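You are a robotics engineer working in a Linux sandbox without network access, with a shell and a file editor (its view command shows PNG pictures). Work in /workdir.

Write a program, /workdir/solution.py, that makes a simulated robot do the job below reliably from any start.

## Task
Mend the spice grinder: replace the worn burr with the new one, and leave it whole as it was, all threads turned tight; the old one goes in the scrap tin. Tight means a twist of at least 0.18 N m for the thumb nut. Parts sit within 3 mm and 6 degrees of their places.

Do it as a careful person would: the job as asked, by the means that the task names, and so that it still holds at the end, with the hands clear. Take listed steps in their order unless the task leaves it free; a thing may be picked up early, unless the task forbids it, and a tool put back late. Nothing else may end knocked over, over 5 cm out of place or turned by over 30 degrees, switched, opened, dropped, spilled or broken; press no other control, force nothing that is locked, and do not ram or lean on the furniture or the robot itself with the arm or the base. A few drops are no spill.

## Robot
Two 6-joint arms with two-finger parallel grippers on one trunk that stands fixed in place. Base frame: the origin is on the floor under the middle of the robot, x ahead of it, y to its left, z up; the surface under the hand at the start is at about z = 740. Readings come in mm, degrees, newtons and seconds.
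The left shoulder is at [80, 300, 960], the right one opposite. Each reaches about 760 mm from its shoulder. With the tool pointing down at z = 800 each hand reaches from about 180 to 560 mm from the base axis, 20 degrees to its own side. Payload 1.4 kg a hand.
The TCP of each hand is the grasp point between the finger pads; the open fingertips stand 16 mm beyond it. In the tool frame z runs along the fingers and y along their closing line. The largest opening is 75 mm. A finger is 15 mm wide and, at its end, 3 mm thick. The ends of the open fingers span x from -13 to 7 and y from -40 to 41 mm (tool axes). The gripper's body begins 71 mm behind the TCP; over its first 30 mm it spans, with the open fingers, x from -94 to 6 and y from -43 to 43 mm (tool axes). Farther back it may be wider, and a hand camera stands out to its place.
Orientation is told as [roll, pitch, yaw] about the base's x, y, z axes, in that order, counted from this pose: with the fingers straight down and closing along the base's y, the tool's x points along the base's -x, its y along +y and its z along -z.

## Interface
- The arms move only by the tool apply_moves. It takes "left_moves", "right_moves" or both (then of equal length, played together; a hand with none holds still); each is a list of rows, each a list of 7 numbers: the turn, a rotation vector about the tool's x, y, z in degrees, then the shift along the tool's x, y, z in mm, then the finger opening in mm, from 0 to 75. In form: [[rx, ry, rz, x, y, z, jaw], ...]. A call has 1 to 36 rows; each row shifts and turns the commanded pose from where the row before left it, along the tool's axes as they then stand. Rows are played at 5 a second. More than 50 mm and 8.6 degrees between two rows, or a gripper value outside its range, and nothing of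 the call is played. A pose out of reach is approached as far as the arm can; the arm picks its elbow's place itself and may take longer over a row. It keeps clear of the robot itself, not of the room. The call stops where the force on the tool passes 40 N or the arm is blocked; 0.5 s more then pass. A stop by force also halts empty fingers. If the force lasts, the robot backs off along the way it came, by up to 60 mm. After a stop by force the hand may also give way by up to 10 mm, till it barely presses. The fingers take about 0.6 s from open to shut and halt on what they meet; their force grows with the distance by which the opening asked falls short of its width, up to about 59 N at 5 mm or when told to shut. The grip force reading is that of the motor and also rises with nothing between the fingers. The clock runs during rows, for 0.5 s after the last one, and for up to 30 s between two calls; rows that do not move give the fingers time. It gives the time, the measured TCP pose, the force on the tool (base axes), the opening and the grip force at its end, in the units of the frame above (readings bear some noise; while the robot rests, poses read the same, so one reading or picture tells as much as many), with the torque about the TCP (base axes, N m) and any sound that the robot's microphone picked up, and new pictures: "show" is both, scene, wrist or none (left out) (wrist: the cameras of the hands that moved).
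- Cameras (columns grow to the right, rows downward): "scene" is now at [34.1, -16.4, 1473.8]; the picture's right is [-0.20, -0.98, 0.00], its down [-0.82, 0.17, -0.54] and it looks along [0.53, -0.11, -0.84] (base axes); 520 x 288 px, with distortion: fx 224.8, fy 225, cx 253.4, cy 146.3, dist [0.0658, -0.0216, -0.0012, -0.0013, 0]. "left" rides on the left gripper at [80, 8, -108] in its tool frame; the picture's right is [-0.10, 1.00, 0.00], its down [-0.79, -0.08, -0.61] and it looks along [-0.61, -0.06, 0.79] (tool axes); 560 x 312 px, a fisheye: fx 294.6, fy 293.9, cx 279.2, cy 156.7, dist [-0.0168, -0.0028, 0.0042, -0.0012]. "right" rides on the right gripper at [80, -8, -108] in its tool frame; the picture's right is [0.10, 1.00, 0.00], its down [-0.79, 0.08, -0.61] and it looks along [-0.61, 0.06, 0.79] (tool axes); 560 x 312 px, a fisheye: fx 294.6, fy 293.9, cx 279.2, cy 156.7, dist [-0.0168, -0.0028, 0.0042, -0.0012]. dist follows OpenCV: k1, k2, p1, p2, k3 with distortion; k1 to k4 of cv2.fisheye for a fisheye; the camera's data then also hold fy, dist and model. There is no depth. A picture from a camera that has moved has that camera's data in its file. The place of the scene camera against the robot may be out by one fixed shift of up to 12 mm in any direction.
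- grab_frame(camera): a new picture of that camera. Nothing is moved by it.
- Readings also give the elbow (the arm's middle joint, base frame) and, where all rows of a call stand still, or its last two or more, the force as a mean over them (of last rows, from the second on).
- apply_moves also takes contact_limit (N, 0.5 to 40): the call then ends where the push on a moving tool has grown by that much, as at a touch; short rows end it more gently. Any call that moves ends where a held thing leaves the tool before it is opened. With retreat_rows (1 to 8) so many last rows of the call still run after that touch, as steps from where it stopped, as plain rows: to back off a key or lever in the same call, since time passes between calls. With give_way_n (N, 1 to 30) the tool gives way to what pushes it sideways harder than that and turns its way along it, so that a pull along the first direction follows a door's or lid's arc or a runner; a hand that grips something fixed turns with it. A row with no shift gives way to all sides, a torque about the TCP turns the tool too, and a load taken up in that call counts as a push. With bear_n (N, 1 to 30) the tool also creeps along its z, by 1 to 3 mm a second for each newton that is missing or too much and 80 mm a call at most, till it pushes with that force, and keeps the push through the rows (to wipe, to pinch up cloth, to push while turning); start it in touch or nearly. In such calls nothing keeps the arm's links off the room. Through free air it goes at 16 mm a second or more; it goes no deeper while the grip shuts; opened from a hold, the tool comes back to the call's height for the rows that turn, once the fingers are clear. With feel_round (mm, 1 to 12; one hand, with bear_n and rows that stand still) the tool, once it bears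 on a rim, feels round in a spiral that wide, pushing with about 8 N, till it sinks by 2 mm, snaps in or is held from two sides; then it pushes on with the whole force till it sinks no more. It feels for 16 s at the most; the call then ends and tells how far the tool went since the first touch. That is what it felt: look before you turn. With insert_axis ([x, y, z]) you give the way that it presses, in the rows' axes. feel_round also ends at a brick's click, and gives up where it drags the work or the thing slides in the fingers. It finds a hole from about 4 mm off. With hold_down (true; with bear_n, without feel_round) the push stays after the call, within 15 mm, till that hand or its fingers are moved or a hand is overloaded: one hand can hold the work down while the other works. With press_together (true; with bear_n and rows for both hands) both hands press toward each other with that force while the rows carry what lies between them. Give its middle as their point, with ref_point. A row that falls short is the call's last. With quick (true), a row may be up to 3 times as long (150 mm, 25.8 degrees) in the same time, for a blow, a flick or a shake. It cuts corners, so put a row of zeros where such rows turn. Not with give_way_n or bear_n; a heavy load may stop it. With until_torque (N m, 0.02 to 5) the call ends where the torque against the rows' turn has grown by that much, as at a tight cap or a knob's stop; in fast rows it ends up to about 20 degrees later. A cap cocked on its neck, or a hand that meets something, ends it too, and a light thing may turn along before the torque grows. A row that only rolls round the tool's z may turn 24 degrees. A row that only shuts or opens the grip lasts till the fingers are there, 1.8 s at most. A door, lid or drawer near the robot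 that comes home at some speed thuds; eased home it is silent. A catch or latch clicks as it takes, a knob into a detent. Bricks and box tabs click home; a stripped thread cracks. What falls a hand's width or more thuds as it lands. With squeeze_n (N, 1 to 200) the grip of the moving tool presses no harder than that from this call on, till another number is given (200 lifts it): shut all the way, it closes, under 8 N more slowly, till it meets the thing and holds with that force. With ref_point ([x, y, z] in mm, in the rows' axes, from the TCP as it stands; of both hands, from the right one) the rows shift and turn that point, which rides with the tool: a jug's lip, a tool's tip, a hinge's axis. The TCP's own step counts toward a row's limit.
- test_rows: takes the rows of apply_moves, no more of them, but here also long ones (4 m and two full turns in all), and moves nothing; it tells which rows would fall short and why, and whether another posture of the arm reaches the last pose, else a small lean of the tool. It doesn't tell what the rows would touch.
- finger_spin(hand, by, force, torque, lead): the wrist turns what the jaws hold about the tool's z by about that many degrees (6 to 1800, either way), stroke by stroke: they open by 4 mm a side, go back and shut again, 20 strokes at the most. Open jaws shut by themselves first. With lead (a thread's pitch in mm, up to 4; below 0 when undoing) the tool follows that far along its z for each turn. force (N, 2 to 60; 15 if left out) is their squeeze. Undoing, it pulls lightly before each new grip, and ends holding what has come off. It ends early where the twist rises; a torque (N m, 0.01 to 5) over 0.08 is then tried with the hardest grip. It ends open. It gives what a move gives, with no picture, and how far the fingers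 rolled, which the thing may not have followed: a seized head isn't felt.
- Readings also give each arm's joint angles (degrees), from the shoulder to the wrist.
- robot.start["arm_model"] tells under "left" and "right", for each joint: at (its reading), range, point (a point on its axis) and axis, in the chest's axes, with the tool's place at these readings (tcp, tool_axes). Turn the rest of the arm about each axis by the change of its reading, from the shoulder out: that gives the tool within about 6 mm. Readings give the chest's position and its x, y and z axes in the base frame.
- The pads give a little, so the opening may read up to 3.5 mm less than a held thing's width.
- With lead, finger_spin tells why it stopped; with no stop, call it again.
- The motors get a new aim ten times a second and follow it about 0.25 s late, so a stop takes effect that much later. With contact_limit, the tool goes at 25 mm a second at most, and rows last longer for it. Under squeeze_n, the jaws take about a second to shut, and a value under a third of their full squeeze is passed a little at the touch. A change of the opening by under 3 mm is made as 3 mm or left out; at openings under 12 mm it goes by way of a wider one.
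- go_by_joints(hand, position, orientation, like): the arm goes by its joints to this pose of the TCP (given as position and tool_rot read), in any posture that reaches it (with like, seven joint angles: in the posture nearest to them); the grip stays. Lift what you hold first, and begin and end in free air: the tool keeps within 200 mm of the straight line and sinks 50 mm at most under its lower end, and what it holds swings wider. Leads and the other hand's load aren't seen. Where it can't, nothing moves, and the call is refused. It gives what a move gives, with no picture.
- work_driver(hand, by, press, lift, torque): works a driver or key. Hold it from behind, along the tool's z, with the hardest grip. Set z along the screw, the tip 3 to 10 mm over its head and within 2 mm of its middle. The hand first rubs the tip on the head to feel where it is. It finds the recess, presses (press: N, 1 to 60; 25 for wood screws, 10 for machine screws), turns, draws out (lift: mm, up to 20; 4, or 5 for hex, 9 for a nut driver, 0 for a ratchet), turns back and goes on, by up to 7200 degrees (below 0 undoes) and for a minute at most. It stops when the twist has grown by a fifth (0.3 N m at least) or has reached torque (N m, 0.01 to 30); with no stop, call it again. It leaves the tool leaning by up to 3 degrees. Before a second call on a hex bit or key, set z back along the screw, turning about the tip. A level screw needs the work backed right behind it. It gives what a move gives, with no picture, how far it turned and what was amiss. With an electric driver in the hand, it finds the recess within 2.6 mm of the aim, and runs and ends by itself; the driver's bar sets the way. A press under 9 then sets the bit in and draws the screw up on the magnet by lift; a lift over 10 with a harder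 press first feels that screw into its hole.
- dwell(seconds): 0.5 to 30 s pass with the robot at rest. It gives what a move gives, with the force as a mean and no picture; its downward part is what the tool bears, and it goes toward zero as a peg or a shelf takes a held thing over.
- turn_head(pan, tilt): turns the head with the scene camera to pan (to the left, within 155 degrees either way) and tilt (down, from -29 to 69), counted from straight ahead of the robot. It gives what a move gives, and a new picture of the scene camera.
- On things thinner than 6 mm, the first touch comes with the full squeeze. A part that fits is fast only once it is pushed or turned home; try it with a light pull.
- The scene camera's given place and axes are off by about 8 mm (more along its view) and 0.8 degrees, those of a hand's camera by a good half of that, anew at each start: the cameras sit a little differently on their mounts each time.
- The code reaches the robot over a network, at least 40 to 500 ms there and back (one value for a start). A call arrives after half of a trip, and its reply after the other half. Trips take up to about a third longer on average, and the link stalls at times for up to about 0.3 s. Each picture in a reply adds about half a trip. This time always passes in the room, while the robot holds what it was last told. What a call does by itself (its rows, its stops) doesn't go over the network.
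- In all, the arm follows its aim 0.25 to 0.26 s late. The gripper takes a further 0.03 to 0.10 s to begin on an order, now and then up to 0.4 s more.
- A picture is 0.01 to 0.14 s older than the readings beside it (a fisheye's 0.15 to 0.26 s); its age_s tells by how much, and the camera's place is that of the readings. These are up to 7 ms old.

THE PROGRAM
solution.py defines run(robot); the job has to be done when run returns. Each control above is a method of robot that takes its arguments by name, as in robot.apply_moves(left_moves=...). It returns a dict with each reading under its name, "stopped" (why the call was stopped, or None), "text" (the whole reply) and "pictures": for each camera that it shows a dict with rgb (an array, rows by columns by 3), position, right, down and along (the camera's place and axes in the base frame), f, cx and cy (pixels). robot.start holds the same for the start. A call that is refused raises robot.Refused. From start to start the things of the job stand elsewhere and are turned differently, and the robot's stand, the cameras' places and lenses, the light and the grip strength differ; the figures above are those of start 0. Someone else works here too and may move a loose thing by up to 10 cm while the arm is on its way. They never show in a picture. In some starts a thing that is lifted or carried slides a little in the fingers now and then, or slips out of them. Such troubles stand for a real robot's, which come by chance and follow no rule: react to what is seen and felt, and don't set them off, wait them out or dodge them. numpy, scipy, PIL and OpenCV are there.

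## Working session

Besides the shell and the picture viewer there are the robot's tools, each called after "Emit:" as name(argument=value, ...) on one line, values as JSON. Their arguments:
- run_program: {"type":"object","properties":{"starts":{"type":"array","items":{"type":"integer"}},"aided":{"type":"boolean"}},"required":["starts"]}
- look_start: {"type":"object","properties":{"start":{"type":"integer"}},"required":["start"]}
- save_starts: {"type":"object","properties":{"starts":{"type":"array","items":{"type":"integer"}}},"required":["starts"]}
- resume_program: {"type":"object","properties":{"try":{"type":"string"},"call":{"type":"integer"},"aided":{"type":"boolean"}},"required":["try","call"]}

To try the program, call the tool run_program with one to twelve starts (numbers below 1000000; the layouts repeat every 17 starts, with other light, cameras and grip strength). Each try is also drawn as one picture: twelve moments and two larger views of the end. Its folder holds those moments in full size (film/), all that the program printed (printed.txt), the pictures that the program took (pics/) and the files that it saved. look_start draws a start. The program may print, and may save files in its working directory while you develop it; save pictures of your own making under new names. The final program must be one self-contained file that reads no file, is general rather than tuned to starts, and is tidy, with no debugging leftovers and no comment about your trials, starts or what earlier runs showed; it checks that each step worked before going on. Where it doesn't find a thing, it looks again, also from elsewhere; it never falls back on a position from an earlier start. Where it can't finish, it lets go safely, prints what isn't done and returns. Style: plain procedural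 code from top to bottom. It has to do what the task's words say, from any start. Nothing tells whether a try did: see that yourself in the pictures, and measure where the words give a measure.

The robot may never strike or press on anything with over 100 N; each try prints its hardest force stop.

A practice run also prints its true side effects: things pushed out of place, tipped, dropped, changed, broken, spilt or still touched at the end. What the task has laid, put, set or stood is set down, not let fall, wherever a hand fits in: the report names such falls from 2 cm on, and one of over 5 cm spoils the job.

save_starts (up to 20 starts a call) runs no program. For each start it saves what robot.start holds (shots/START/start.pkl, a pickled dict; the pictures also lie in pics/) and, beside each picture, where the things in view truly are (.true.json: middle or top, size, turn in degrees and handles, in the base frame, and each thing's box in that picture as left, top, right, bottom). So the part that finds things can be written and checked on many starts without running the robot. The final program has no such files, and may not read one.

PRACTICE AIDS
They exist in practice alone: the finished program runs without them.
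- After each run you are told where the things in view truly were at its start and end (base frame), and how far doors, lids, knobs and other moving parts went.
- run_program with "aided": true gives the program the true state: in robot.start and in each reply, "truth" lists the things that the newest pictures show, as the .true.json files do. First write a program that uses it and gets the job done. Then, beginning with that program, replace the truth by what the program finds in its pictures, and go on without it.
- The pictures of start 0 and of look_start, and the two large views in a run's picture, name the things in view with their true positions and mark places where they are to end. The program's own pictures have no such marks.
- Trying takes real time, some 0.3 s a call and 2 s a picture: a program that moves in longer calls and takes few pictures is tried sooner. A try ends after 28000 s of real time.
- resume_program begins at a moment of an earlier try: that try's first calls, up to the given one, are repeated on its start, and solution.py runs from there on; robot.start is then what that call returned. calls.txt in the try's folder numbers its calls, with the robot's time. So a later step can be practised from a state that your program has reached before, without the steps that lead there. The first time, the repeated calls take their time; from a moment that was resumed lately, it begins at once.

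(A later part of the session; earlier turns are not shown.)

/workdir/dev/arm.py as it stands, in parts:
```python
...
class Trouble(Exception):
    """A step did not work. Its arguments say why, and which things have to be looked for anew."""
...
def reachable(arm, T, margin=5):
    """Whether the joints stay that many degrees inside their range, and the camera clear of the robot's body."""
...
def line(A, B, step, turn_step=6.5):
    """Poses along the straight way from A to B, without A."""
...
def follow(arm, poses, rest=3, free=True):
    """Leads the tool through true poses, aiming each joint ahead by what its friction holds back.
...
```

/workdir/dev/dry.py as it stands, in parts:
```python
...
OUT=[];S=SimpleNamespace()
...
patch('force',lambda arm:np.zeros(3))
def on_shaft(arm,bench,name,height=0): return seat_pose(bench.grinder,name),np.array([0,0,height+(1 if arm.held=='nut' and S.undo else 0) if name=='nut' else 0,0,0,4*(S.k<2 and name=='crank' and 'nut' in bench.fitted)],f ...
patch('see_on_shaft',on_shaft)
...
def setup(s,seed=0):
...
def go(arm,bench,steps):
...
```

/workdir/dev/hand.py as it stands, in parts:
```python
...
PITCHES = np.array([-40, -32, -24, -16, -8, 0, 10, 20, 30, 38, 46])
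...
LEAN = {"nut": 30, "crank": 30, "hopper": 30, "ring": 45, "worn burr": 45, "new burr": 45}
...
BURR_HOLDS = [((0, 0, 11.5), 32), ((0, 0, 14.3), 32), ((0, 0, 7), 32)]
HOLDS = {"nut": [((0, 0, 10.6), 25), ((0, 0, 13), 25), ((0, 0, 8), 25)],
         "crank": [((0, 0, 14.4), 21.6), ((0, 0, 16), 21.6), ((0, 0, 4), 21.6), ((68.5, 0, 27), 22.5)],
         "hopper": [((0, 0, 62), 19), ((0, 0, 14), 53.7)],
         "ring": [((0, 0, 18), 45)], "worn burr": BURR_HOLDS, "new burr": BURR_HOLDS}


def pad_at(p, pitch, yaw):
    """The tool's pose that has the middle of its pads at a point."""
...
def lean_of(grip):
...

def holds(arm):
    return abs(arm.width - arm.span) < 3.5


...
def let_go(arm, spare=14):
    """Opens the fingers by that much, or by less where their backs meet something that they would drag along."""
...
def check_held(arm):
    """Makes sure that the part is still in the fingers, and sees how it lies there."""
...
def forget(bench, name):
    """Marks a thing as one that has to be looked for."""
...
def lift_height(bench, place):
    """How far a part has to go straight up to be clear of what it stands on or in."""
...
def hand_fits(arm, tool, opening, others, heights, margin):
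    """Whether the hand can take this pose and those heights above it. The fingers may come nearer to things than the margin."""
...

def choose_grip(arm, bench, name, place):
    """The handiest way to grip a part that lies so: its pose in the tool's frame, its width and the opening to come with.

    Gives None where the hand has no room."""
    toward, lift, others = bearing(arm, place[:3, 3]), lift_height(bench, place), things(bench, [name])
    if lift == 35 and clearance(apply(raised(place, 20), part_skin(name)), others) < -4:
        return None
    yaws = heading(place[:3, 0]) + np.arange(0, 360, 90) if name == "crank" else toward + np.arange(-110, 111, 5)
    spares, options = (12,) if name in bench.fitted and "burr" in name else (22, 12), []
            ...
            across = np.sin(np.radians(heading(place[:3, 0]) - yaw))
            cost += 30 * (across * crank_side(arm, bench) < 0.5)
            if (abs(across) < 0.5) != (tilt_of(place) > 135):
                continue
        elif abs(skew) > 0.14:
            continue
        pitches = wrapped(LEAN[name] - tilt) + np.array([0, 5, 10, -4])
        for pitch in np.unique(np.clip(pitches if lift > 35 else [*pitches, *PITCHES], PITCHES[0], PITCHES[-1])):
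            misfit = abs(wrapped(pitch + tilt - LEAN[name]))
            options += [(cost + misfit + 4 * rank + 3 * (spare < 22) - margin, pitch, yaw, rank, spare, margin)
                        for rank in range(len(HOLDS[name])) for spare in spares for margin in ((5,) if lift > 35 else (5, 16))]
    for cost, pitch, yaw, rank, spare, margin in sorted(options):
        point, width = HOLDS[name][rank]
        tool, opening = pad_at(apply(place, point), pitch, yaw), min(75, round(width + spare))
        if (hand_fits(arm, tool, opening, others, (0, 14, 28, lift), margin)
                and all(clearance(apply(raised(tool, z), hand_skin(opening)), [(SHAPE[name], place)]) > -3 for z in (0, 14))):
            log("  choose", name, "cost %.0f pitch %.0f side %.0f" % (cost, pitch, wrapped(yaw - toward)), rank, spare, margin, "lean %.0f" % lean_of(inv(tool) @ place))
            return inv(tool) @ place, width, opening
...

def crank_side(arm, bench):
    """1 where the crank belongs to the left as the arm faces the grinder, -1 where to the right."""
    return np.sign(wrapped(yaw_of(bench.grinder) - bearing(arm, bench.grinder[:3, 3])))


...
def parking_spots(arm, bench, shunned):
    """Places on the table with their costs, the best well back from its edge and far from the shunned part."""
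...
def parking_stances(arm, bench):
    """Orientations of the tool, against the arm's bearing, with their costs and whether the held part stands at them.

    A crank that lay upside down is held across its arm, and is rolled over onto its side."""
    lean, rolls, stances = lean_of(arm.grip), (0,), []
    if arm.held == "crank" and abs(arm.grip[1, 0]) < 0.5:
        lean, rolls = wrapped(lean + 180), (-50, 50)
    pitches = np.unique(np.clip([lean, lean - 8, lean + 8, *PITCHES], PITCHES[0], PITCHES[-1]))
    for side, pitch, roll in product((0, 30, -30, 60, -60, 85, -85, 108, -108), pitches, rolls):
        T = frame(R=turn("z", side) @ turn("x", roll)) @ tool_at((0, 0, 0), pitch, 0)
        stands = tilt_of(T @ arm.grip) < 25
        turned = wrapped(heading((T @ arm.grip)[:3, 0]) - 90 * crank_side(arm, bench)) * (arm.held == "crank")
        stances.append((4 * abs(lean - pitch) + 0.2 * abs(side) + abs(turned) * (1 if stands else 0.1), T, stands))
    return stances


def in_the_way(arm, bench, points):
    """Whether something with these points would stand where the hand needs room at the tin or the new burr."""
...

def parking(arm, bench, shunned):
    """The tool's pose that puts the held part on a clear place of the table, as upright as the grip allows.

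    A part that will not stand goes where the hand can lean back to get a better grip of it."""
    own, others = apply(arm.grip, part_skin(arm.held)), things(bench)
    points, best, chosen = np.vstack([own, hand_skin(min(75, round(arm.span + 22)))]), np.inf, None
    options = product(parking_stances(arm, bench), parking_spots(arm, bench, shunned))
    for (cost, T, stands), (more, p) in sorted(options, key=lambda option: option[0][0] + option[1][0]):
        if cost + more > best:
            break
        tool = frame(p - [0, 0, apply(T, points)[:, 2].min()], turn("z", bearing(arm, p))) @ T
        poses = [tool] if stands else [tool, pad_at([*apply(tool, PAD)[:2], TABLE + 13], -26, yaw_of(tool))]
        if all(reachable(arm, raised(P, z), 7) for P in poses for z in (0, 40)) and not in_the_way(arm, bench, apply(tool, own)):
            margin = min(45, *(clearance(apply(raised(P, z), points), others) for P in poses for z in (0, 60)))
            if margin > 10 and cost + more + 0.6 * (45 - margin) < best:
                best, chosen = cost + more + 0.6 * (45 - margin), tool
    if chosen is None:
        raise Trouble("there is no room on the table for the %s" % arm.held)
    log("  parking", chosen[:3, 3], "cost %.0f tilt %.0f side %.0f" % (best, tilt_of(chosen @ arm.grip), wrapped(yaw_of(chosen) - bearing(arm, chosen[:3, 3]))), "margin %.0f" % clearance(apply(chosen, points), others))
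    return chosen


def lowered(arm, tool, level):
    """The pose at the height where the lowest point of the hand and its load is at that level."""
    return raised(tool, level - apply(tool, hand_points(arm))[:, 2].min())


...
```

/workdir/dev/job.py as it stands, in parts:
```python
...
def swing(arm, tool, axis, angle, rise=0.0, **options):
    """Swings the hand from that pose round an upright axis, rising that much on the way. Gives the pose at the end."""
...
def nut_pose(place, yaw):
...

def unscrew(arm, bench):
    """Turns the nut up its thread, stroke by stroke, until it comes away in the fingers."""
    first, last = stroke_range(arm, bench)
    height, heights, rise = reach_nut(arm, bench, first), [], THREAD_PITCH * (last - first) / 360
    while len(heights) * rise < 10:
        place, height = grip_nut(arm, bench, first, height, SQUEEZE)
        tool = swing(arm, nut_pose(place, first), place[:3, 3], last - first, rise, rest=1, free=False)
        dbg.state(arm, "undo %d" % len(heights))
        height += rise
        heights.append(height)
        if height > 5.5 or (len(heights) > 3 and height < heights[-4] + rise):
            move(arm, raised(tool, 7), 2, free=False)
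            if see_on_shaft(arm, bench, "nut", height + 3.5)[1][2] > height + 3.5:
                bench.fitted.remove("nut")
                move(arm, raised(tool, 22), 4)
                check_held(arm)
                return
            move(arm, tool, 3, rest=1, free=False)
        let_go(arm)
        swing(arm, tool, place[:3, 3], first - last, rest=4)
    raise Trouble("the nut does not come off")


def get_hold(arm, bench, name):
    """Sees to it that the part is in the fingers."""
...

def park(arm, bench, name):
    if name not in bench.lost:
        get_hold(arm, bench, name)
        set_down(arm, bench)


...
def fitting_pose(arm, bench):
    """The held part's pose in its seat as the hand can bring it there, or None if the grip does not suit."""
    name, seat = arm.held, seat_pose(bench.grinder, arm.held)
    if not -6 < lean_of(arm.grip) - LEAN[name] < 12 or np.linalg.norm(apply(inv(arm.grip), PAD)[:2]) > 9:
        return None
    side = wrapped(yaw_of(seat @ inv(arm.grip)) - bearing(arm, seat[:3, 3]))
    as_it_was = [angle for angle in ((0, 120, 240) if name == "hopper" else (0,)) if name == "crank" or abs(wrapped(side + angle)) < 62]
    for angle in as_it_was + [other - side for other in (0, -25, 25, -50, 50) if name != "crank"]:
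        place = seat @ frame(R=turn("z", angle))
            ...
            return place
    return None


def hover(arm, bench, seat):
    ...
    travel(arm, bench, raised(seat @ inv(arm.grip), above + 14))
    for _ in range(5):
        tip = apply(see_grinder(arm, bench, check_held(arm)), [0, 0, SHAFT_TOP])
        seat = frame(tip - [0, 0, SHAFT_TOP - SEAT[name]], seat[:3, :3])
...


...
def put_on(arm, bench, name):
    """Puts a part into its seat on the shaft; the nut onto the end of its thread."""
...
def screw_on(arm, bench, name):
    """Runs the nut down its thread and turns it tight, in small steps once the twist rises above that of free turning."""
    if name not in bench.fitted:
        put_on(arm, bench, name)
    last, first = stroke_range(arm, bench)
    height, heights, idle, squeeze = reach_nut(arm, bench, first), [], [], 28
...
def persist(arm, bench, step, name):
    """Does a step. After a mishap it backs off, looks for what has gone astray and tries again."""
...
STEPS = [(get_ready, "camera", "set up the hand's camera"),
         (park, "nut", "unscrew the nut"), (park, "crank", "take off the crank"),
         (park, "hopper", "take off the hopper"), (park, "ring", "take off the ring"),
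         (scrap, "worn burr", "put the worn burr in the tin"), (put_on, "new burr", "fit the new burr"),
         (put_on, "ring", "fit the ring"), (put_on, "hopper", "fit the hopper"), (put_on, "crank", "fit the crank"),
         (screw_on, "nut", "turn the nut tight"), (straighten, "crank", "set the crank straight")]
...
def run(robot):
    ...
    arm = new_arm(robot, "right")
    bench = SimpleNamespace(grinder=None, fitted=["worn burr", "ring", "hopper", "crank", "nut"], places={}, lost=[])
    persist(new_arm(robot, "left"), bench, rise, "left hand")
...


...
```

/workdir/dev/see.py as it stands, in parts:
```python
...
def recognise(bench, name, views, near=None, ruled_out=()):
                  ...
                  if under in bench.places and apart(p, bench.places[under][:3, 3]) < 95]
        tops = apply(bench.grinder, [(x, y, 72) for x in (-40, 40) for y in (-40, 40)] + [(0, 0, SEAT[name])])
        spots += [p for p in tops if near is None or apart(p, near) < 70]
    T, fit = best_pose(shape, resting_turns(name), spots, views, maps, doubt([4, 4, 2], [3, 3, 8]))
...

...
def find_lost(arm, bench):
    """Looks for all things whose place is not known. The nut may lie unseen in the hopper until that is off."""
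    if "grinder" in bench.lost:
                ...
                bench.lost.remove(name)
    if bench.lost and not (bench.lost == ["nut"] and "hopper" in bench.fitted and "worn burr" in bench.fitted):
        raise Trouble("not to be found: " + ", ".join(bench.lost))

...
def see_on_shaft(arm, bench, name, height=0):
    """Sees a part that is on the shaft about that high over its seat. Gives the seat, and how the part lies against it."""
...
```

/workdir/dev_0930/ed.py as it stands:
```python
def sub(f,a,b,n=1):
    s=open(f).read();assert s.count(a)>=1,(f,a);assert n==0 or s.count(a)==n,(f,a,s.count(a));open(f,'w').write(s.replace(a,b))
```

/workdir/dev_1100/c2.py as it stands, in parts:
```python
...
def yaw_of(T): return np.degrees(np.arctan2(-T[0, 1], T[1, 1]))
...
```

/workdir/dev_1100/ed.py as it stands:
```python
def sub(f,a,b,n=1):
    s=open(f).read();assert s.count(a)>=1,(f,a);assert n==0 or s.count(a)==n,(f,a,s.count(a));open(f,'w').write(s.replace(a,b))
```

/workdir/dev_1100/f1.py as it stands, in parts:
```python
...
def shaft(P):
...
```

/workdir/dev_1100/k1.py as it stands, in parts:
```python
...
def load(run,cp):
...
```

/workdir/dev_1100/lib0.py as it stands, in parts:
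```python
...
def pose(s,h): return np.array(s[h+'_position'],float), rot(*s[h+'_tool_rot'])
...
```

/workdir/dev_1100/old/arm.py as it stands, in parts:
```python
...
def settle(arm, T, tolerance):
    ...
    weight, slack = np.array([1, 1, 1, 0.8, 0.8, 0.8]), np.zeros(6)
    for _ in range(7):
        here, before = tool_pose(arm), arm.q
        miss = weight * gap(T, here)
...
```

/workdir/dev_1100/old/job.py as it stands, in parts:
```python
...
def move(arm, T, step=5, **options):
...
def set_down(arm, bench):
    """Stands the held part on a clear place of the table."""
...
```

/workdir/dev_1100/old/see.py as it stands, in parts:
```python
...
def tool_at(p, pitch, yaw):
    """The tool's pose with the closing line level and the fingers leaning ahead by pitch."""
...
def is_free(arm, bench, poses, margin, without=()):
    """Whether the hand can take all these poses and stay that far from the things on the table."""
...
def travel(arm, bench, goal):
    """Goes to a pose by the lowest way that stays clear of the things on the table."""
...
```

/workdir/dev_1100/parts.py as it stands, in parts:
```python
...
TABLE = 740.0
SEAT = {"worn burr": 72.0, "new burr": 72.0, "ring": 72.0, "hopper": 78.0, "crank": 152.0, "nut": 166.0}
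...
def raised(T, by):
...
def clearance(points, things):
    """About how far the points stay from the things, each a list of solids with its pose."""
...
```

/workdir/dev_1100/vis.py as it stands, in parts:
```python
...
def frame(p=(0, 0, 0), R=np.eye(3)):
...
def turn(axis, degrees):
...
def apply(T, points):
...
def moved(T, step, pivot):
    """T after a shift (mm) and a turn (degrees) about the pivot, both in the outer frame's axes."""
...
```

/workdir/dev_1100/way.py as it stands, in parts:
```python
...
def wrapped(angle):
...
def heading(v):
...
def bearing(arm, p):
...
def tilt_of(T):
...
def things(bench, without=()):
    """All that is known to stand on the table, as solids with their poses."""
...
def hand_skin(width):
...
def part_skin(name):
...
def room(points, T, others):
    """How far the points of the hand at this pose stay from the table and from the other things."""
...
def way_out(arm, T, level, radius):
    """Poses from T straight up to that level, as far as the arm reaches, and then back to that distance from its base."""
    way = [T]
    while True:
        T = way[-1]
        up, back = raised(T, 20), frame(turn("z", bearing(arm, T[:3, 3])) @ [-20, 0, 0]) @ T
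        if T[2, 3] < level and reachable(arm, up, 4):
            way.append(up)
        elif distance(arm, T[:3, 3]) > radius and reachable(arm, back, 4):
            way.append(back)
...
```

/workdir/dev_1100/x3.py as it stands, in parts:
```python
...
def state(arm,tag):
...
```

```bash
cd /workdir/dev; cat > e_tmp.py <<'EOF'
from ed import sub
sub('way.py','''    """Poses from T straight up to that level, as far as the arm reaches, and then back to that distance from its base."""
    way = [T]
    while True:
        T = way[-1]
        up, back = raised(T, 20), frame(turn("z", bearing(arm, T[:3, 3])) @ [-20, 0, 0]) @ T
        if T[2, 3] < level and reachable(arm, up, 4):
            way.append(up)
''','''    """Poses from T up to that level, as far as the arm reaches, and then back to that distance from its base.

    Fingers that point down or back lean ahead on the way where the wrist needs it."""
    way = [T]
    while True:
        T = way[-1]
        ahead, aside, _ = turn("z", bearing(arm, T[:3, 3])).T
        up, back = raised(T, 20), frame(-20 * ahead) @ T
        leaning = moved(T, np.array([0, 0, 12, *(-7 * aside)]), T[:3, 3])
        if T[2, 3] < level and reachable(arm, up, 4):
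            way.append(up)
        elif T[2, 3] < level and T[:3, 2] @ ahead < 0.2 and reachable(arm, leaning, 4):
            way.append(leaning)
''')
sub('hand.py','''            misfit = abs(wrapped(pitch + tilt - LEAN[name]))
''','''            misfit = abs(wrapped(pitch + tilt - LEAN[name])) + 20 * (not suits(name, pitch + tilt))
''')
sub('hand.py','''def holds(arm):''','''def suits(name, lean):
    """Whether a part that is held at this lean can go on the shaft."""
    return -6 < wrapped(lean - LEAN[name]) < 12


def holds(arm):''')
sub('job.py','''    if not -6 < lean_of(arm.grip) - LEAN[name] < 12 or np.linalg.norm(apply(inv(arm.grip), PAD)[:2]) > 9:''','''    if not suits(name, lean_of(arm.grip)) or abs(arm.grip[1, 2]) > 0.2 or np.linalg.norm(apply(inv(arm.grip), PAD)[:2]) > 9:''')
sub('job.py','''    for _ in range(5):
        get_hold(arm, bench, name)''','''    for _ in range(7):
        get_hold(arm, bench, name)''')
sub('job.py','''        tool = swing(arm, nut_pose(place, first), place[:3, 3], last - first, rise, rest=1, free=False)
        dbg.state(arm, "undo %d" % len(heights))
        height += rise
        heights.append(height)
        if height > 5.5 or (len(heights) > 3 and height < heights[-4] + rise):
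            move(arm, raised(tool, 7), 2, free=False)
            if see_on_shaft(arm, bench, "nut", height + 3.5)[1][2] > height + 3.5:
                bench.fitted.remove("nut")
                move(arm, raised(tool, 22), 4)
                check_held(arm)
                return
            move(arm, tool, 3, rest=1, free=False)
        let_go(arm)
''','''        height += rise
        heights.append(height)
        pull = 4 if height > 5.5 or (len(heights) > 3 and height < heights[-4] + rise) else 0
        tool = raised(swing(arm, nut_pose(place, first), place[:3, 3], last - first, rise + pull, rest=1, free=False), -pull)
        dbg.state(arm, "undo %d" % len(heights))
        if pull and comes_off(arm, bench, tool, height):
            return
        let_go(arm)
''')
sub('job.py','''def unscrew(arm, bench):
    """Turns the nut up its thread, stroke by stroke, until it comes away in the fingers."""
''','''def comes_off(arm, bench, tool, height):
    """Pulls lightly at the nut, and lifts it off if it follows."""
    for lift in (8, 15):
        move(arm, raised(tool, lift), 2, free=False)
        if see_on_shaft(arm, bench, "nut", height + 4)[1][2] > height + 4:
            bench.fitted.remove("nut")
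            move(arm, raised(tool, 24), 4, free=False)
            check_held(arm)
            return True
    move(arm, raised(tool, 3), 3, rest=1, free=False)
    return False


def unscrew(arm, bench):
    """Turns the nut up its thread, stroke by stroke, and with a light pull near the end, until it comes away."""
''')
sub('dry.py',"height+(1 if arm.held=='nut' and S.undo else 0)","height+(1 if arm.held=='nut' and S.undo else 0)")
EOF
python3 e_tmp.py; (timeout 570 python3 dry2.py 3 > /tmp/d1.out 2>&1 &) ; timeout 570 python3 dry2.py 2 > /tmp/d2.out 2>&1; sleep 2; cat /tmp/d1.out /tmp/d2.out | grep -c OK; cat /tmp/d1.out /tmp/d2.out | grep -v '^OK' | cut -c1-150; cat /tmp/d1.out /tmp/d2.out | grep '^OK' | awk '{for(i=1;i<=NF;i++) if($i=="regrips") c[$(i+1)]++} END{for(k in c) print k, c[k]}'
```

```text
162
BAD 3 1 hopper [286. 220. 783.] tilt 72 dir 84 room 100 regrips 0 the hopper lies out of reach 1s
BAD 3 7 ring [ 432. -177.  763.] tilt 90 dir -167 room -0 regrips 0 the ring lies out of reach 2s
BAD 3 15 nut [ 529. -197.  753.] tilt 90 dir -34 room -0 regrips 0 the nut lies out of reach 3s
BAD 2 1 crank [404. -27. 752.] tilt 90 dir 147 room 23 regrips 14 the crank cannot be gripped the right way up 21s
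BAD 2 6 new burr [ 507. -318.  757.] tilt 118 dir 31 room 2 regrips 0 the new burr lies out of reach 6s
BAD 2 16 new burr [ 611. -578.  767.] tilt 118 dir 65 room 0 regrips 0 the new burr lies out of reach 1s
0 59
1 60
2 35
3 8
```

```bash
cd /workdir/dev; cat > e_tmp.py <<'EOF'
from ed import sub
s=open('hand.py').read()
a=s.index('def choose_grip');b=s.index('def crank_side')
s=s[:a]+'''def grip_stances(arm, bench, name, place):
    """The ways in which the hand can face a part that lies so: their cost, pitch, yaw and the holds that they allow."""
    toward, on_shaft, stances = bearing(arm, place[:3, 3]), lift_height(bench, place) > 35, []
    for yaw in heading(place[:3, 0]) + np.arange(0, 360, 90) if name == "crank" else toward + np.arange(-110, 111, 5):
        ahead, skew, up = turn("z", -yaw) @ place[:3, 2]
        cost, tilt = 0.15 * abs(wrapped(yaw - toward)), np.degrees(np.arctan2(ahead, up))
        across, usable = np.sin(np.radians(heading(place[:3, 0]) - yaw)), abs(skew) < 0.14
        if name == "crank":
            cost, usable = cost + 30 * (across * crank_side(arm, bench) < 0.5), (abs(across) < 0.5) == (tilt_of(place) > 135)
        if usable:
            best = wrapped(LEAN[name] - tilt) + np.array([0, 5, 10, -4])
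            for pitch in np.unique(np.clip(best if on_shaft else [*best, *PITCHES], PITCHES[0], PITCHES[-1])):
                misfit = abs(wrapped(pitch + tilt - LEAN[name])) + 20 * (not suits(name, pitch + tilt))
                stances.append((cost + 100 * abs(skew) + misfit, pitch, yaw, HOLDS[name]))
        elif name in END_HOLDS and abs(ahead) < 0.14 and abs(skew) > 0.85:
            length, over = END_HOLDS[name]
            stances += [(cost + 250 + abs(pitch - 20), pitch, yaw, [([0, 0, length / 2] + over * place[2, :3], length)]) for pitch in PITCHES]
    return stances


def choose_grip(arm, bench, name, place):
    """The handiest way to grip a part that lies so: its pose in the tool's frame, its width and the opening to come with.

    Gives None where the hand has no room."""
    lift, others = lift_height(bench, place), things(bench, [name])
    if lift == 35 and clearance(apply(raised(place, 20), part_skin(name)), others) < -4:
        return None
    spares = (12,) if name in bench.fitted and "burr" in name else (22, 12)
    options = [(cost + 4 * rank + 3 * (spare < 22) - margin, pitch, yaw, hold, spare, margin)
               for cost, pitch, yaw, allowed in grip_stances(arm, bench, name, place) for rank, hold in enumerate(allowed)
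               for spare in spares for margin in ((5,) if lift > 35 else (5, 16))]
    for cost, pitch, yaw, (point, width), spare, margin in sorted(options, key=lambda option: option[:3]):
        tool, opening = pad_at(apply(place, point), pitch, yaw), min(75, round(width + spare))
        if (hand_fits(arm, tool, opening, others, (0, 14, 28, lift), margin)
                and all(clearance(apply(raised(tool, z), hand_skin(opening)), [(SHAPE[name], place)]) > -3 for z in (0, 14))):
            log("  choose", name, "cost %.0f pitch %.0f side %.0f" % (cost, pitch, wrapped(yaw - bearing(arm, place[:3, 3]))), np.round(point), spare, margin, "lean %.0f" % lean_of(inv(tool) @ place))
            return inv(tool) @ place, width, opening
    return None


'''+s[b:]
open('hand.py','w').write(s)
sub('hand.py','''"worn burr": BURR_HOLDS, "new burr": BURR_HOLDS}
''','''"worn burr": BURR_HOLDS, "new burr": BURR_HOLDS}
# A round part on its side can also be gripped by its ends: its length, and how high over its axis.
END_HOLDS = {"nut": (17, 3), "ring": (29.8, 19), "worn burr": (23.7, 3), "new burr": (23.7, 3)}
''')
sub('hand.py','''    lean, rolls, stances = lean_of(arm.grip), (0,), []
''','''    lean, rolls, stances = lean_of(arm.grip) if abs(arm.grip[1, 2]) < 0.5 else 20, (0,), []
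''')
sub('hand.py','''        poses = [tool] if stands else [tool, pad_at([*apply(tool, PAD)[:2], TABLE + 13], -26, yaw_of(tool))]
''','''        next_yaw = bearing(arm, p) + wrapped(2 * heading((T @ arm.grip)[:3, 2])) / 2
        poses = [tool] if stands else [tool, pad_at([*apply(tool, PAD)[:2], TABLE + 13], -26, next_yaw)]
''')
EOF
python3 e_tmp.py; for c in "2 1 crank" "3 7 ring" "3 15 nut" "2 6 new_burr" "2 16 new_burr"; do timeout 200 python3 dry2.py $c 2>&1 | cut -c1-130 | head -n 11; done
```

```text
BAD 2 1 crank [404. -27. 752.] tilt 90 dir 147 room 23 regrips 14 the crank cannot be gripped the right way up 30s
  choose crank cost 95 pitch -8 side 57 [ 0.  0. 14.] 22 16 lean 82
  parking [ 360.   -298.7   766.36] cost 164 tilt 36 side 0 margin 35
  FORGET crank tilt 36
  choose crank cost 14 pitch 30 side 0 [ 0.  0. 14.] 22 16 lean 30
  parking [ 520.   -298.    764.43] cost 97 tilt 0 side 85 margin 39
  choose crank cost 27 pitch 30 side 84 [ 0.  0. 14.] 22 16 lean 30
  parking [ 520.   -298.    764.43] cost 97 tilt 0 side 85 margin 39
  choose crank cost 27 pitch 30 side 84 [ 0.  0. 14.] 22 16 lean 30
  parking [ 520.   -298.    764.43] cost 97 tilt 0 side 85 margin 39
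  choose crank cost 27 pitch 30 side 84 [ 0.  0. 14.] 22 16 lean 30
OK  3 7 ring [ 432. -177.  763.] tilt 90 dir -167 room -0 regrips 1  3s
  choose ring cost 249 pitch 20 side -80 [-19.   0.  15.] 12 16 lean 110
  parking [358.57  -4.61 792.48] cost -11 tilt 90 side 0 margin 55
  FORGET ring tilt 90
  choose ring cost 9 pitch -35 side -90 [ 0  0 18] 22 16 lean 55
BAD 3 15 nut [ 529. -197.  753.] tilt 90 dir -34 room -0 regrips 0 the nut lies out of reach 8s
  FAIL ('the nut lies out of reach', 'nut')
  FAIL ('the nut lies out of reach', 'nut')
OK  2 6 new burr [ 507. -318.  757.] tilt 118 dir 31 room 2 regrips 2  11s
  choose new burr cost 278 pitch -16 side -55 [-3.  0. 10.] 22 16 lean 157
  parking [ 356.1  -421.34  768.04] cost -2 tilt 110 side 30 margin 59
  FORGET new burr tilt 110
  choose new burr cost 78 pitch -24 side 100 [0 0 7] 22 16 lean 94
  parking [ 394.54 -360.7   765.35] cost 190 tilt 48 side 0 margin 37
  FORGET new burr tilt 48
  choose new burr cost -16 pitch 45 side 0 [ 0.  0. 12.] 22 16 lean 45
OK  2 16 new burr [ 611. -578.  767.] tilt 118 dir 65 room 0 regrips 2  7s
  choose new burr cost 255 pitch 38 side -20 [-3.  0. 10.] 22 16 lean -151
  parking [ 425.12 -579.8   767.39] cost -19 tilt 118 side 0 margin 51
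  FORGET new burr tilt 118
  choose new burr cost 69 pitch -24 side 95 [ 0.  0. 12.] 22 16 lean 94
  parking [ 377.29 -341.57  768.39] cost 189 tilt 48 side 0 margin 73
  FORGET new burr tilt 48
  choose new burr cost -16 pitch 45 side 0 [ 0.  0. 12.] 22 16 lean 45
```

```bash
cd /workdir/dev; cat > e_tmp.py <<'EOF'
from ed import sub
s=open('hand.py').read()
a=s.index('def parking(arm');b=s.index('def lowered')
s=s[:a]+'''def next_grip(arm, bench, tool, stands):
    """The tool's pose that will get a better grip of the held part once it has been let go at this pose."""
    place, pad = tool @ arm.grip, [*apply(tool, PAD)[:2], TABLE + 14]
    if not stands:
        toward = bearing(arm, place[:3, 3])
        return pad_at(pad, -26, toward + wrapped(2 * (heading(place[:3, 2]) - toward)) / 2)
    if arm.held == "crank":
        return pad_at(apply(place, HOLDS["crank"][0][0]), LEAN["crank"], heading(place[:3, 0]) - 90 * crank_side(arm, bench))
    return tool


def parking(arm, bench, shunned):
    """The tool's pose that puts the held part on a clear place of the table, as upright as the grip allows."""
    own, others = apply(arm.grip, part_skin(arm.held)), things(bench)
    hand, best, chosen = hand_skin(min(75, round(arm.span + 22))), np.inf, None

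    def margin(points, T):
        if not all(reachable(arm, raised(T, z), 7) for z in (0, 40)):
            return 0
        return min(45, *(clearance(apply(raised(T, z), points), others) for z in (0, 60)))

    options = product(parking_stances(arm, bench), parking_spots(arm, bench, shunned))
    for (cost, T, stands), (more, p) in sorted(options, key=lambda option: option[0][0] + option[1][0]):
        if cost + more > best:
            break
        tool = frame(p - [0, 0, apply(T, np.vstack([own, hand]))[:, 2].min()], turn("z", bearing(arm, p))) @ T
        now = 0 if in_the_way(arm, bench, apply(tool, own)) else margin(np.vstack([own, hand]), tool)
        cost += more + 0.6 * (45 - now)
        if now > 10 and cost < best:
            cost += 300 * (margin(hand, next_grip(arm, bench, tool, stands)) <= 10)
            if cost < best:
                best, chosen = cost, tool
    if chosen is None:
        raise Trouble("there is no room on the table for the %s" % arm.held)
    log("  parking", chosen[:3, 3], "cost %.0f tilt %.0f side %.0f" % (best, tilt_of(chosen @ arm.grip), wrapped(yaw_of(chosen) - bearing(arm, chosen[:3, 3]))), "margin %.0f" % margin(np.vstack([own, hand]), chosen))
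    return chosen


'''+s[b:]
open('hand.py','w').write(s)
EOF
python3 e_tmp.py; (timeout 570 python3 dry2.py 4 > /tmp/d1.out 2>&1 &) ; timeout 100 python3 dry2.py 2 1 crank | cut -c1-120; timeout 470 python3 dry2.py 5 > /tmp/d2.out 2>&1; sleep 2; cat /tmp/d1.out /tmp/d2.out | grep -c OK; cat /tmp/d1.out /tmp/d2.out | grep -v '^OK' | cut -c1-150; cat /tmp/d1.out /tmp/d2.out | grep '^OK' | awk '{for(i=1;i<=NF;i++) if($i=="regrips") c[$(i+1)]++} END{for(k in c) print k, c[k]}'; cat /tmp/d1.out /tmp/d2.out | awk '{print $NF+0}' | sort -n | tail -n 3
```

```text
OK  2 1 crank [404. -27. 752.] tilt 90 dir 147 room 23 regrips 2  11s
  choose crank cost 95 pitch -8 side 57 [ 0.  0. 14.] 22 16 lean 82
  parking [ 360.   -298.7   766.36] cost 161 tilt 36 side 0 margin 35
  FORGET crank tilt 36
  choose crank cost 14 pitch 30 side 0 [ 0.  0. 14.] 22 16 lean 30
  parking [ 379.49 -281.86  764.43] cost 102 tilt 0 side 85 margin 45
  choose crank cost -2 pitch 30 side -96 [ 0.  0. 14.] 22 16 lean 30
129
BAD 5 8 hopper [329. 157. 783.] tilt 72 dir -96 room 100 regrips 0 the hopper lies out of reach 2s
0 29
1 36
2 52
3 10
4 2
35
48
60
```

```bash
cd /workdir
grep -nE 'TROUBLE|recognise|down|fitted' runs/018_start39/log.txt | sed -n '/917.5/,$p' | cut -c1-160 | head -n 8; grep -B3 'TROUBLE 917.5' runs/018_start39/log.txt | cut -c1-200; cd dev; python3 - <<'EOF'
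import pickle,glob
for f in sorted(glob.glob('/workdir/runs/018_start39/v1[2-4]*.pkl')):
    d=pickle.load(open(f,'rb'))
    if 905<d['t']<990: print(f[-8:],d['t'],d['tool'][:3,3].round())
EOF
```

```text
501:TROUBLE 917.5 ('the nut is not on the shaft', 'nut')
514:  recognise nut 0.4 [ 713.51 -261.79  753.13] [0.22 0.98 0.01] 77
523:  recognise nut 0.36 [ 660.88 -267.    752.39] [0.23 0.97 0.  ] 77
532:  recognise nut 0.36 [737.61 -24.18 753.19] [-0.88  0.47  0.01] -208
545:  recognise nut 0.43 [ 776.53 -129.03  751.87] [-0.9   0.44 -0.  ] -206
554:  recognise nut 0.4 [ 730.86 -247.67  752.8 ] [ 0.31 -0.95 -0.01] -72
563:  recognise nut 0.29 [ 659.62 -261.22  753.23] [ 0.06 -1.    0.01] -86
577:  recognise nut 0.35 [ 657.13 -276.02  751.6 ] [0.48 0.88 0.01] 61
909.6 down w 24.8 32.7 F [0.98, -0.46, 1.97] T [-0.01, 0.09, 0.09]  base [472, -165, 828] y-109 t0 | nut [478, -167, 923] y-39 t1
  grinder 119 0.72 [-2.04 -0.04  0.85 -0.    0.15 -0.01]
  on shaft nut 0.25 [  0.23   0.69 -14.7   -1.08   1.01  -0.4 ]
TROUBLE 917.5 ('the nut is not on the shaft', 'nut')
v120.pkl 927.5 [ 300. -101.  978.]
v121.pkl 930.9 [ 358. -221.  979.]
v122.pkl 934.2 [ 366. -356. 1013.]
v123.pkl 937.4 [ 320. -465. 1010.]
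v124.pkl 953.1 [ 252. -462. 1012.]
v125.pkl 956.6 [ 301. -364. 1011.]
v126.pkl 960.0 [ 305. -255. 1013.]
v127.pkl 963.4 [ 265. -154. 1011.]
v128.pkl 980.9 [298. -37. 980.]
v129.pkl 983.9 [ 368. -141.  977.]
v130.pkl 987.1 [ 409. -269.  982.]
```

```bash
cd /workdir/runs/018_start39; python3 ../../dev/mos.py /tmp/m.png 2 1.5 v119_right.png v121_right.png v129_right.png v130_right.png; grep -n CHECKPOINT log.txt | tail -n 2; sed -n 1p calls.txt; grep -nE ' (917|909)\.' calls.txt | cut -c1-120; cat ../../dev/mos.py | head -n 20
```

```text
432:CHECKPOINT 09_crank call 374
472:CHECKPOINT 10_nut call 414
1 4.2 s apply_moves
443:443 909.6 s apply_moves
444:444 909.8 s grab_frame
448:448 917.5 s apply_moves
449:449 917.7 s grab_frame
import sys,cv2,numpy as np
# usage: mos.py out cols scale files...
out=sys.argv[1];cols=int(sys.argv[2]);sc=float(sys.argv[3])
ims=[]
for f in sys.argv[4:]:
    im=cv2.imread(f)
    if im is None: continue
    if f.endswith(('_left.png','_right.png')): im=im[::-1,::-1]
    im=cv2.resize(im,None,fx=sc,fy=sc,interpolation=cv2.INTER_CUBIC)
    cv2.putText(im,f.split('/')[-1][:-4],(3,14),cv2.FONT_HERSHEY_SIMPLEX,.5,(0,255,255),1)
    ims.append(im)
H=max(i.shape[0] for i in ims);W=max(i.shape[1] for i in ims)
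ims=[cv2.copyMakeBorder(i,0,H-i.shape[0],0,W-i.shape[1],cv2.BORDER_CONSTANT) for i in ims]
while len(ims)%cols: ims.append(ims[0]*0)
cv2.imwrite(out,np.vstack([np.hstack(ims[i:i+cols]) for i in range(0,len(ims),cols)]))
```

View /tmp/m.png

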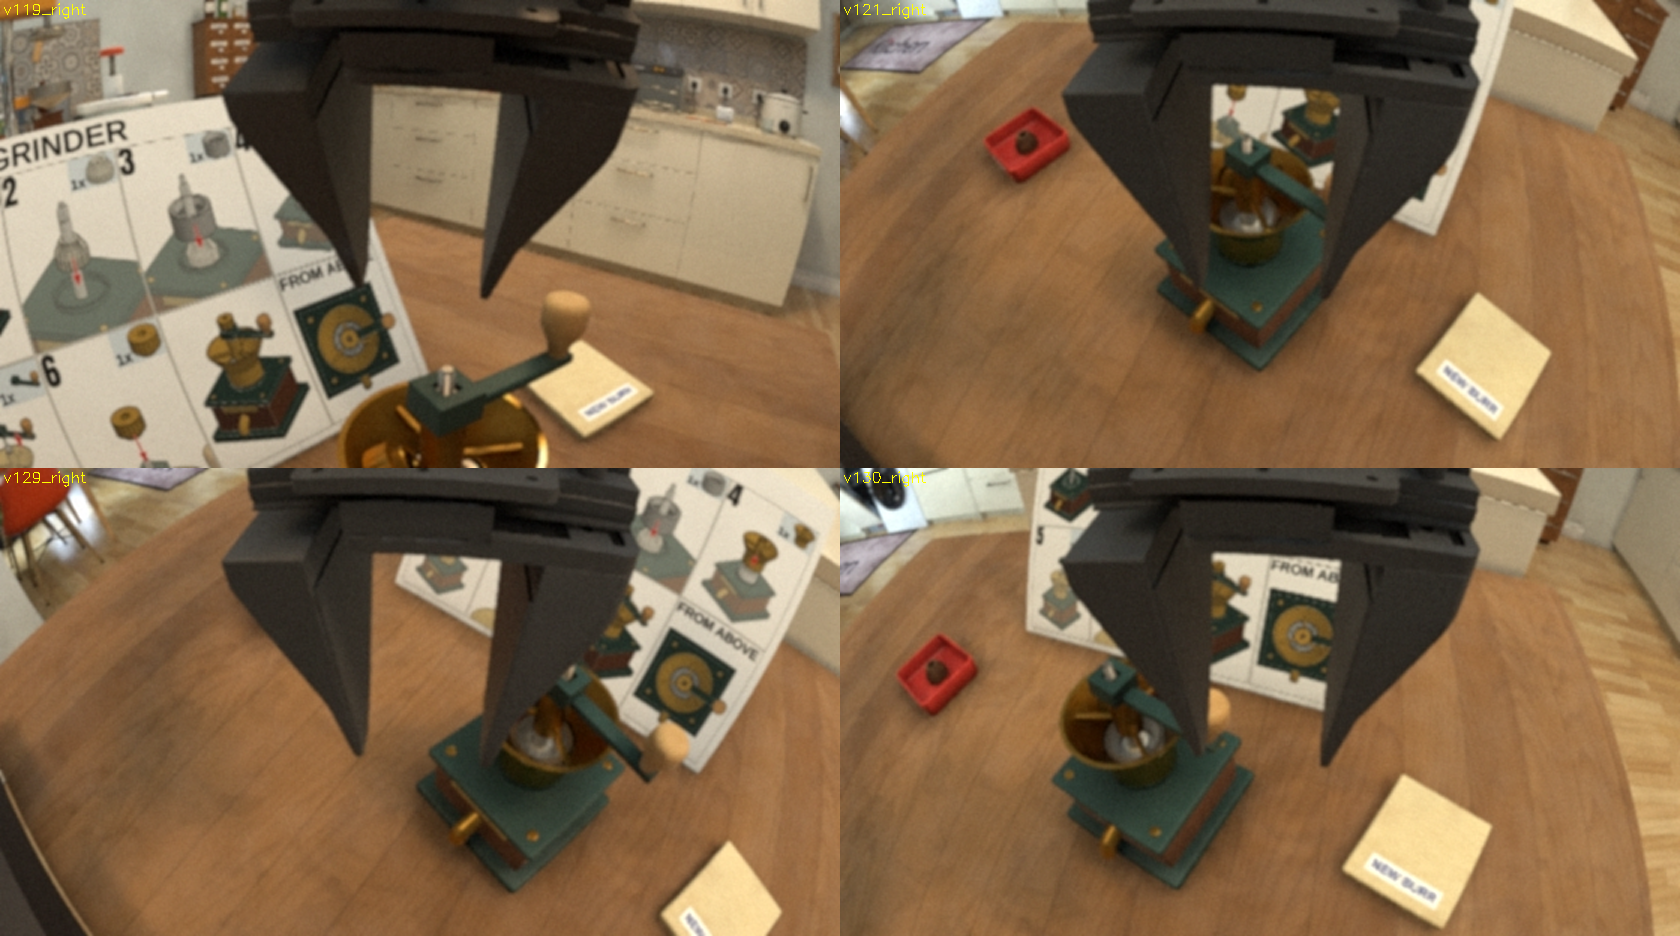

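```bash
cd /workdir/dev; cat > e_tmp.py <<'EOF'
from ed import sub
sub('see.py','''    """Looks for all things whose place is not known. The nut may lie unseen in the hopper until that is off."""''','''    """Looks for all things whose place is not known. A nut that shows nowhere is taken to lie in the hopper."""''')
sub('see.py','''    if bench.lost and not (bench.lost == ["nut"] and "hopper" in bench.fitted and "worn burr" in bench.fitted):
        raise''','''    if bench.lost == ["nut"] and "hopper" in bench.fitted:
        bench.lost, bench.nut_in_hopper = [], True
    if bench.lost:
        raise''')
sub('see.py','''        tops = apply(bench.grinder, [(x, y, 72) for x in (-40, 40) for y in (-40, 40)] + [(0, 0, SEAT[name])])
''','''        ledges = [(40, 72)] + [(12, 102)] * (name == "nut" and bench.fitted[-1:] == ["ring"])
        tops = apply(bench.grinder, [(0, 0, SEAT[name])] + [(x, y, z) for r, z in ledges for x in (-r, r) for y in (-r, r)])
''')
sub('job.py','''def park(arm, bench, name):
    if name not in bench.lost:
        get_hold(arm, bench, name)
        set_down(arm, bench)
''','''def pouring_way(arm, bench):
    """Poses that turn the held hopper from upright to mouth down, low over a clear place of the table."""
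    spots = [p for cost, p in sorted(parking_spots(arm, bench, "new burr"), key=lambda spot: -spot[1][0])]
    for steepest, margin, side, p in product((-78, -66, -54), (14, 6), (-90, -105, -75, 90, 105, 75), spots):
        way = [lowered(arm, tool_at(p, pitch, bearing(arm, p) + side), TABLE + margin + 1) for pitch in range(steepest, 31, 12)]
        if is_free(arm, bench, way, margin):
            log("  pouring", way[0][:3, 3], steepest, margin, side)
            return way[::-1]
    raise Trouble("there is no room to empty the hopper")


def pour_out_nut(arm, bench):
    """Tips the held hopper out with a shake, and sets it down away from where the nut has gone."""
    way = pouring_way(arm, bench)
    travel(arm, bench, raised(way[0], 25))
    shake = [way[-1] @ frame([0, y, z]) for y, z in ((6, 6), (-6, -6)) * 4]
    follow(arm, [T for A, B in zip(way, way[1:]) for T in line(A, B, 12, 4)] + shake + way[-1:], 8, False)
    follow(arm, [raised(T, 25) for T in way[::-1]], free=False)
    bench.places["nut"], bench.nut_in_hopper = frame([*way[-1][:2, 3], TABLE]), False
    bench.lost.append("nut")
    set_down(arm, bench, "nut")
    forget(bench, "nut")


def park(arm, bench, name):
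    """Takes a part off the shaft and sets it on the table."""
    if name == "nut" and bench.nut_in_hopper:
        return
    get_hold(arm, bench, name)
    if name == "hopper" and bench.nut_in_hopper:
        pour_out_nut(arm, bench)
    else:
        set_down(arm, bench)
''')
sub('job.py','''    if name not in bench.fitted:
        put_on(arm, bench, name)
    last, first''','''    for step, part in ((park, "crank"), (park, "hopper"), (put_on, "hopper"), (put_on, "crank")) * bench.nut_in_hopper:
        persist(arm, bench, step, part)
    if "crank" not in bench.fitted or bench.nut_in_hopper:
        raise Trouble("the nut could not be got out of the hopper")
    if name not in bench.fitted:
        put_on(arm, bench, name)
    last, first''')
sub('job.py','''places={}, lost=[])''','''places={}, lost=[],
                            nut_in_hopper=False)''')
sub('dry.py',"lost=[])","lost=[],nut_in_hopper=False)")
EOF
python3 e_tmp.py; cat > dry4.py <<'EOF'
from dry import *
for s in range(17):
    arm,bench=setup(s,int(sys.argv[1]));bench.fitted.remove('nut');bench.nut_in_hopper=True;t=time.time()
    ok=go(arm,bench,STEPS[1:5])
    print(s,ok,'%.0fs'%(time.time()-t),[l for l in OUT if l.split()[0] in('pouring','FAIL')],flush=True)
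EOF
timeout 560 python3 dry4.py 1 2>&1 | cut -c1-200
```

```text
0 True 4s ['  pouring [ 351.99 -430.93  824.08] -78 6 -105']
1 True 2s ['  pouring [ 344.91 -206.06  832.08] -78 14 -90']
2 True 2s ['  pouring [ 456.36 -438.93  832.08] -78 14 -105']
3 True 3s ['  pouring [ 419.71 -285.56  832.08] -78 14 105']
4 True 3s ['  pouring [ 456.85 -109.97  832.08] -78 14 105']
5 True 2s ['  pouring [ 378.   -335.7   832.08] -78 14 -105']
6 True 3s ['  pouring [406.93  31.72 832.08] -78 14 105']
7 True 3s ['  pouring [ 383.92 -196.66  832.08] -78 14 -105']
8 True 3s ['  pouring [ 359.93 -306.28  832.08] -78 14 -90']
9 True 4s ['  pouring [ 357.84 -335.94  832.08] -78 14 -90']
10 True 5s ['  pouring [ 367.49 -388.61  832.08] -78 14 -90']
11 True 3s ['  pouring [ 360.   -298.7   832.08] -78 14 -105']
12 True 4s ['  pouring [ 345.28 -392.83  832.08] -78 14 -105']
13 True 3s ['  pouring [ 355.31 -131.51  832.08] -78 14 -105']
14 True 5s ['  pouring [ 399.73 -313.46  832.08] -78 14 105']
15 True 2s ['  pouring [ 418.4  -426.28  832.08] -78 14 -105']
16 True 3s ['  pouring [ 357.41 -260.66  832.08] -78 14 90']
```

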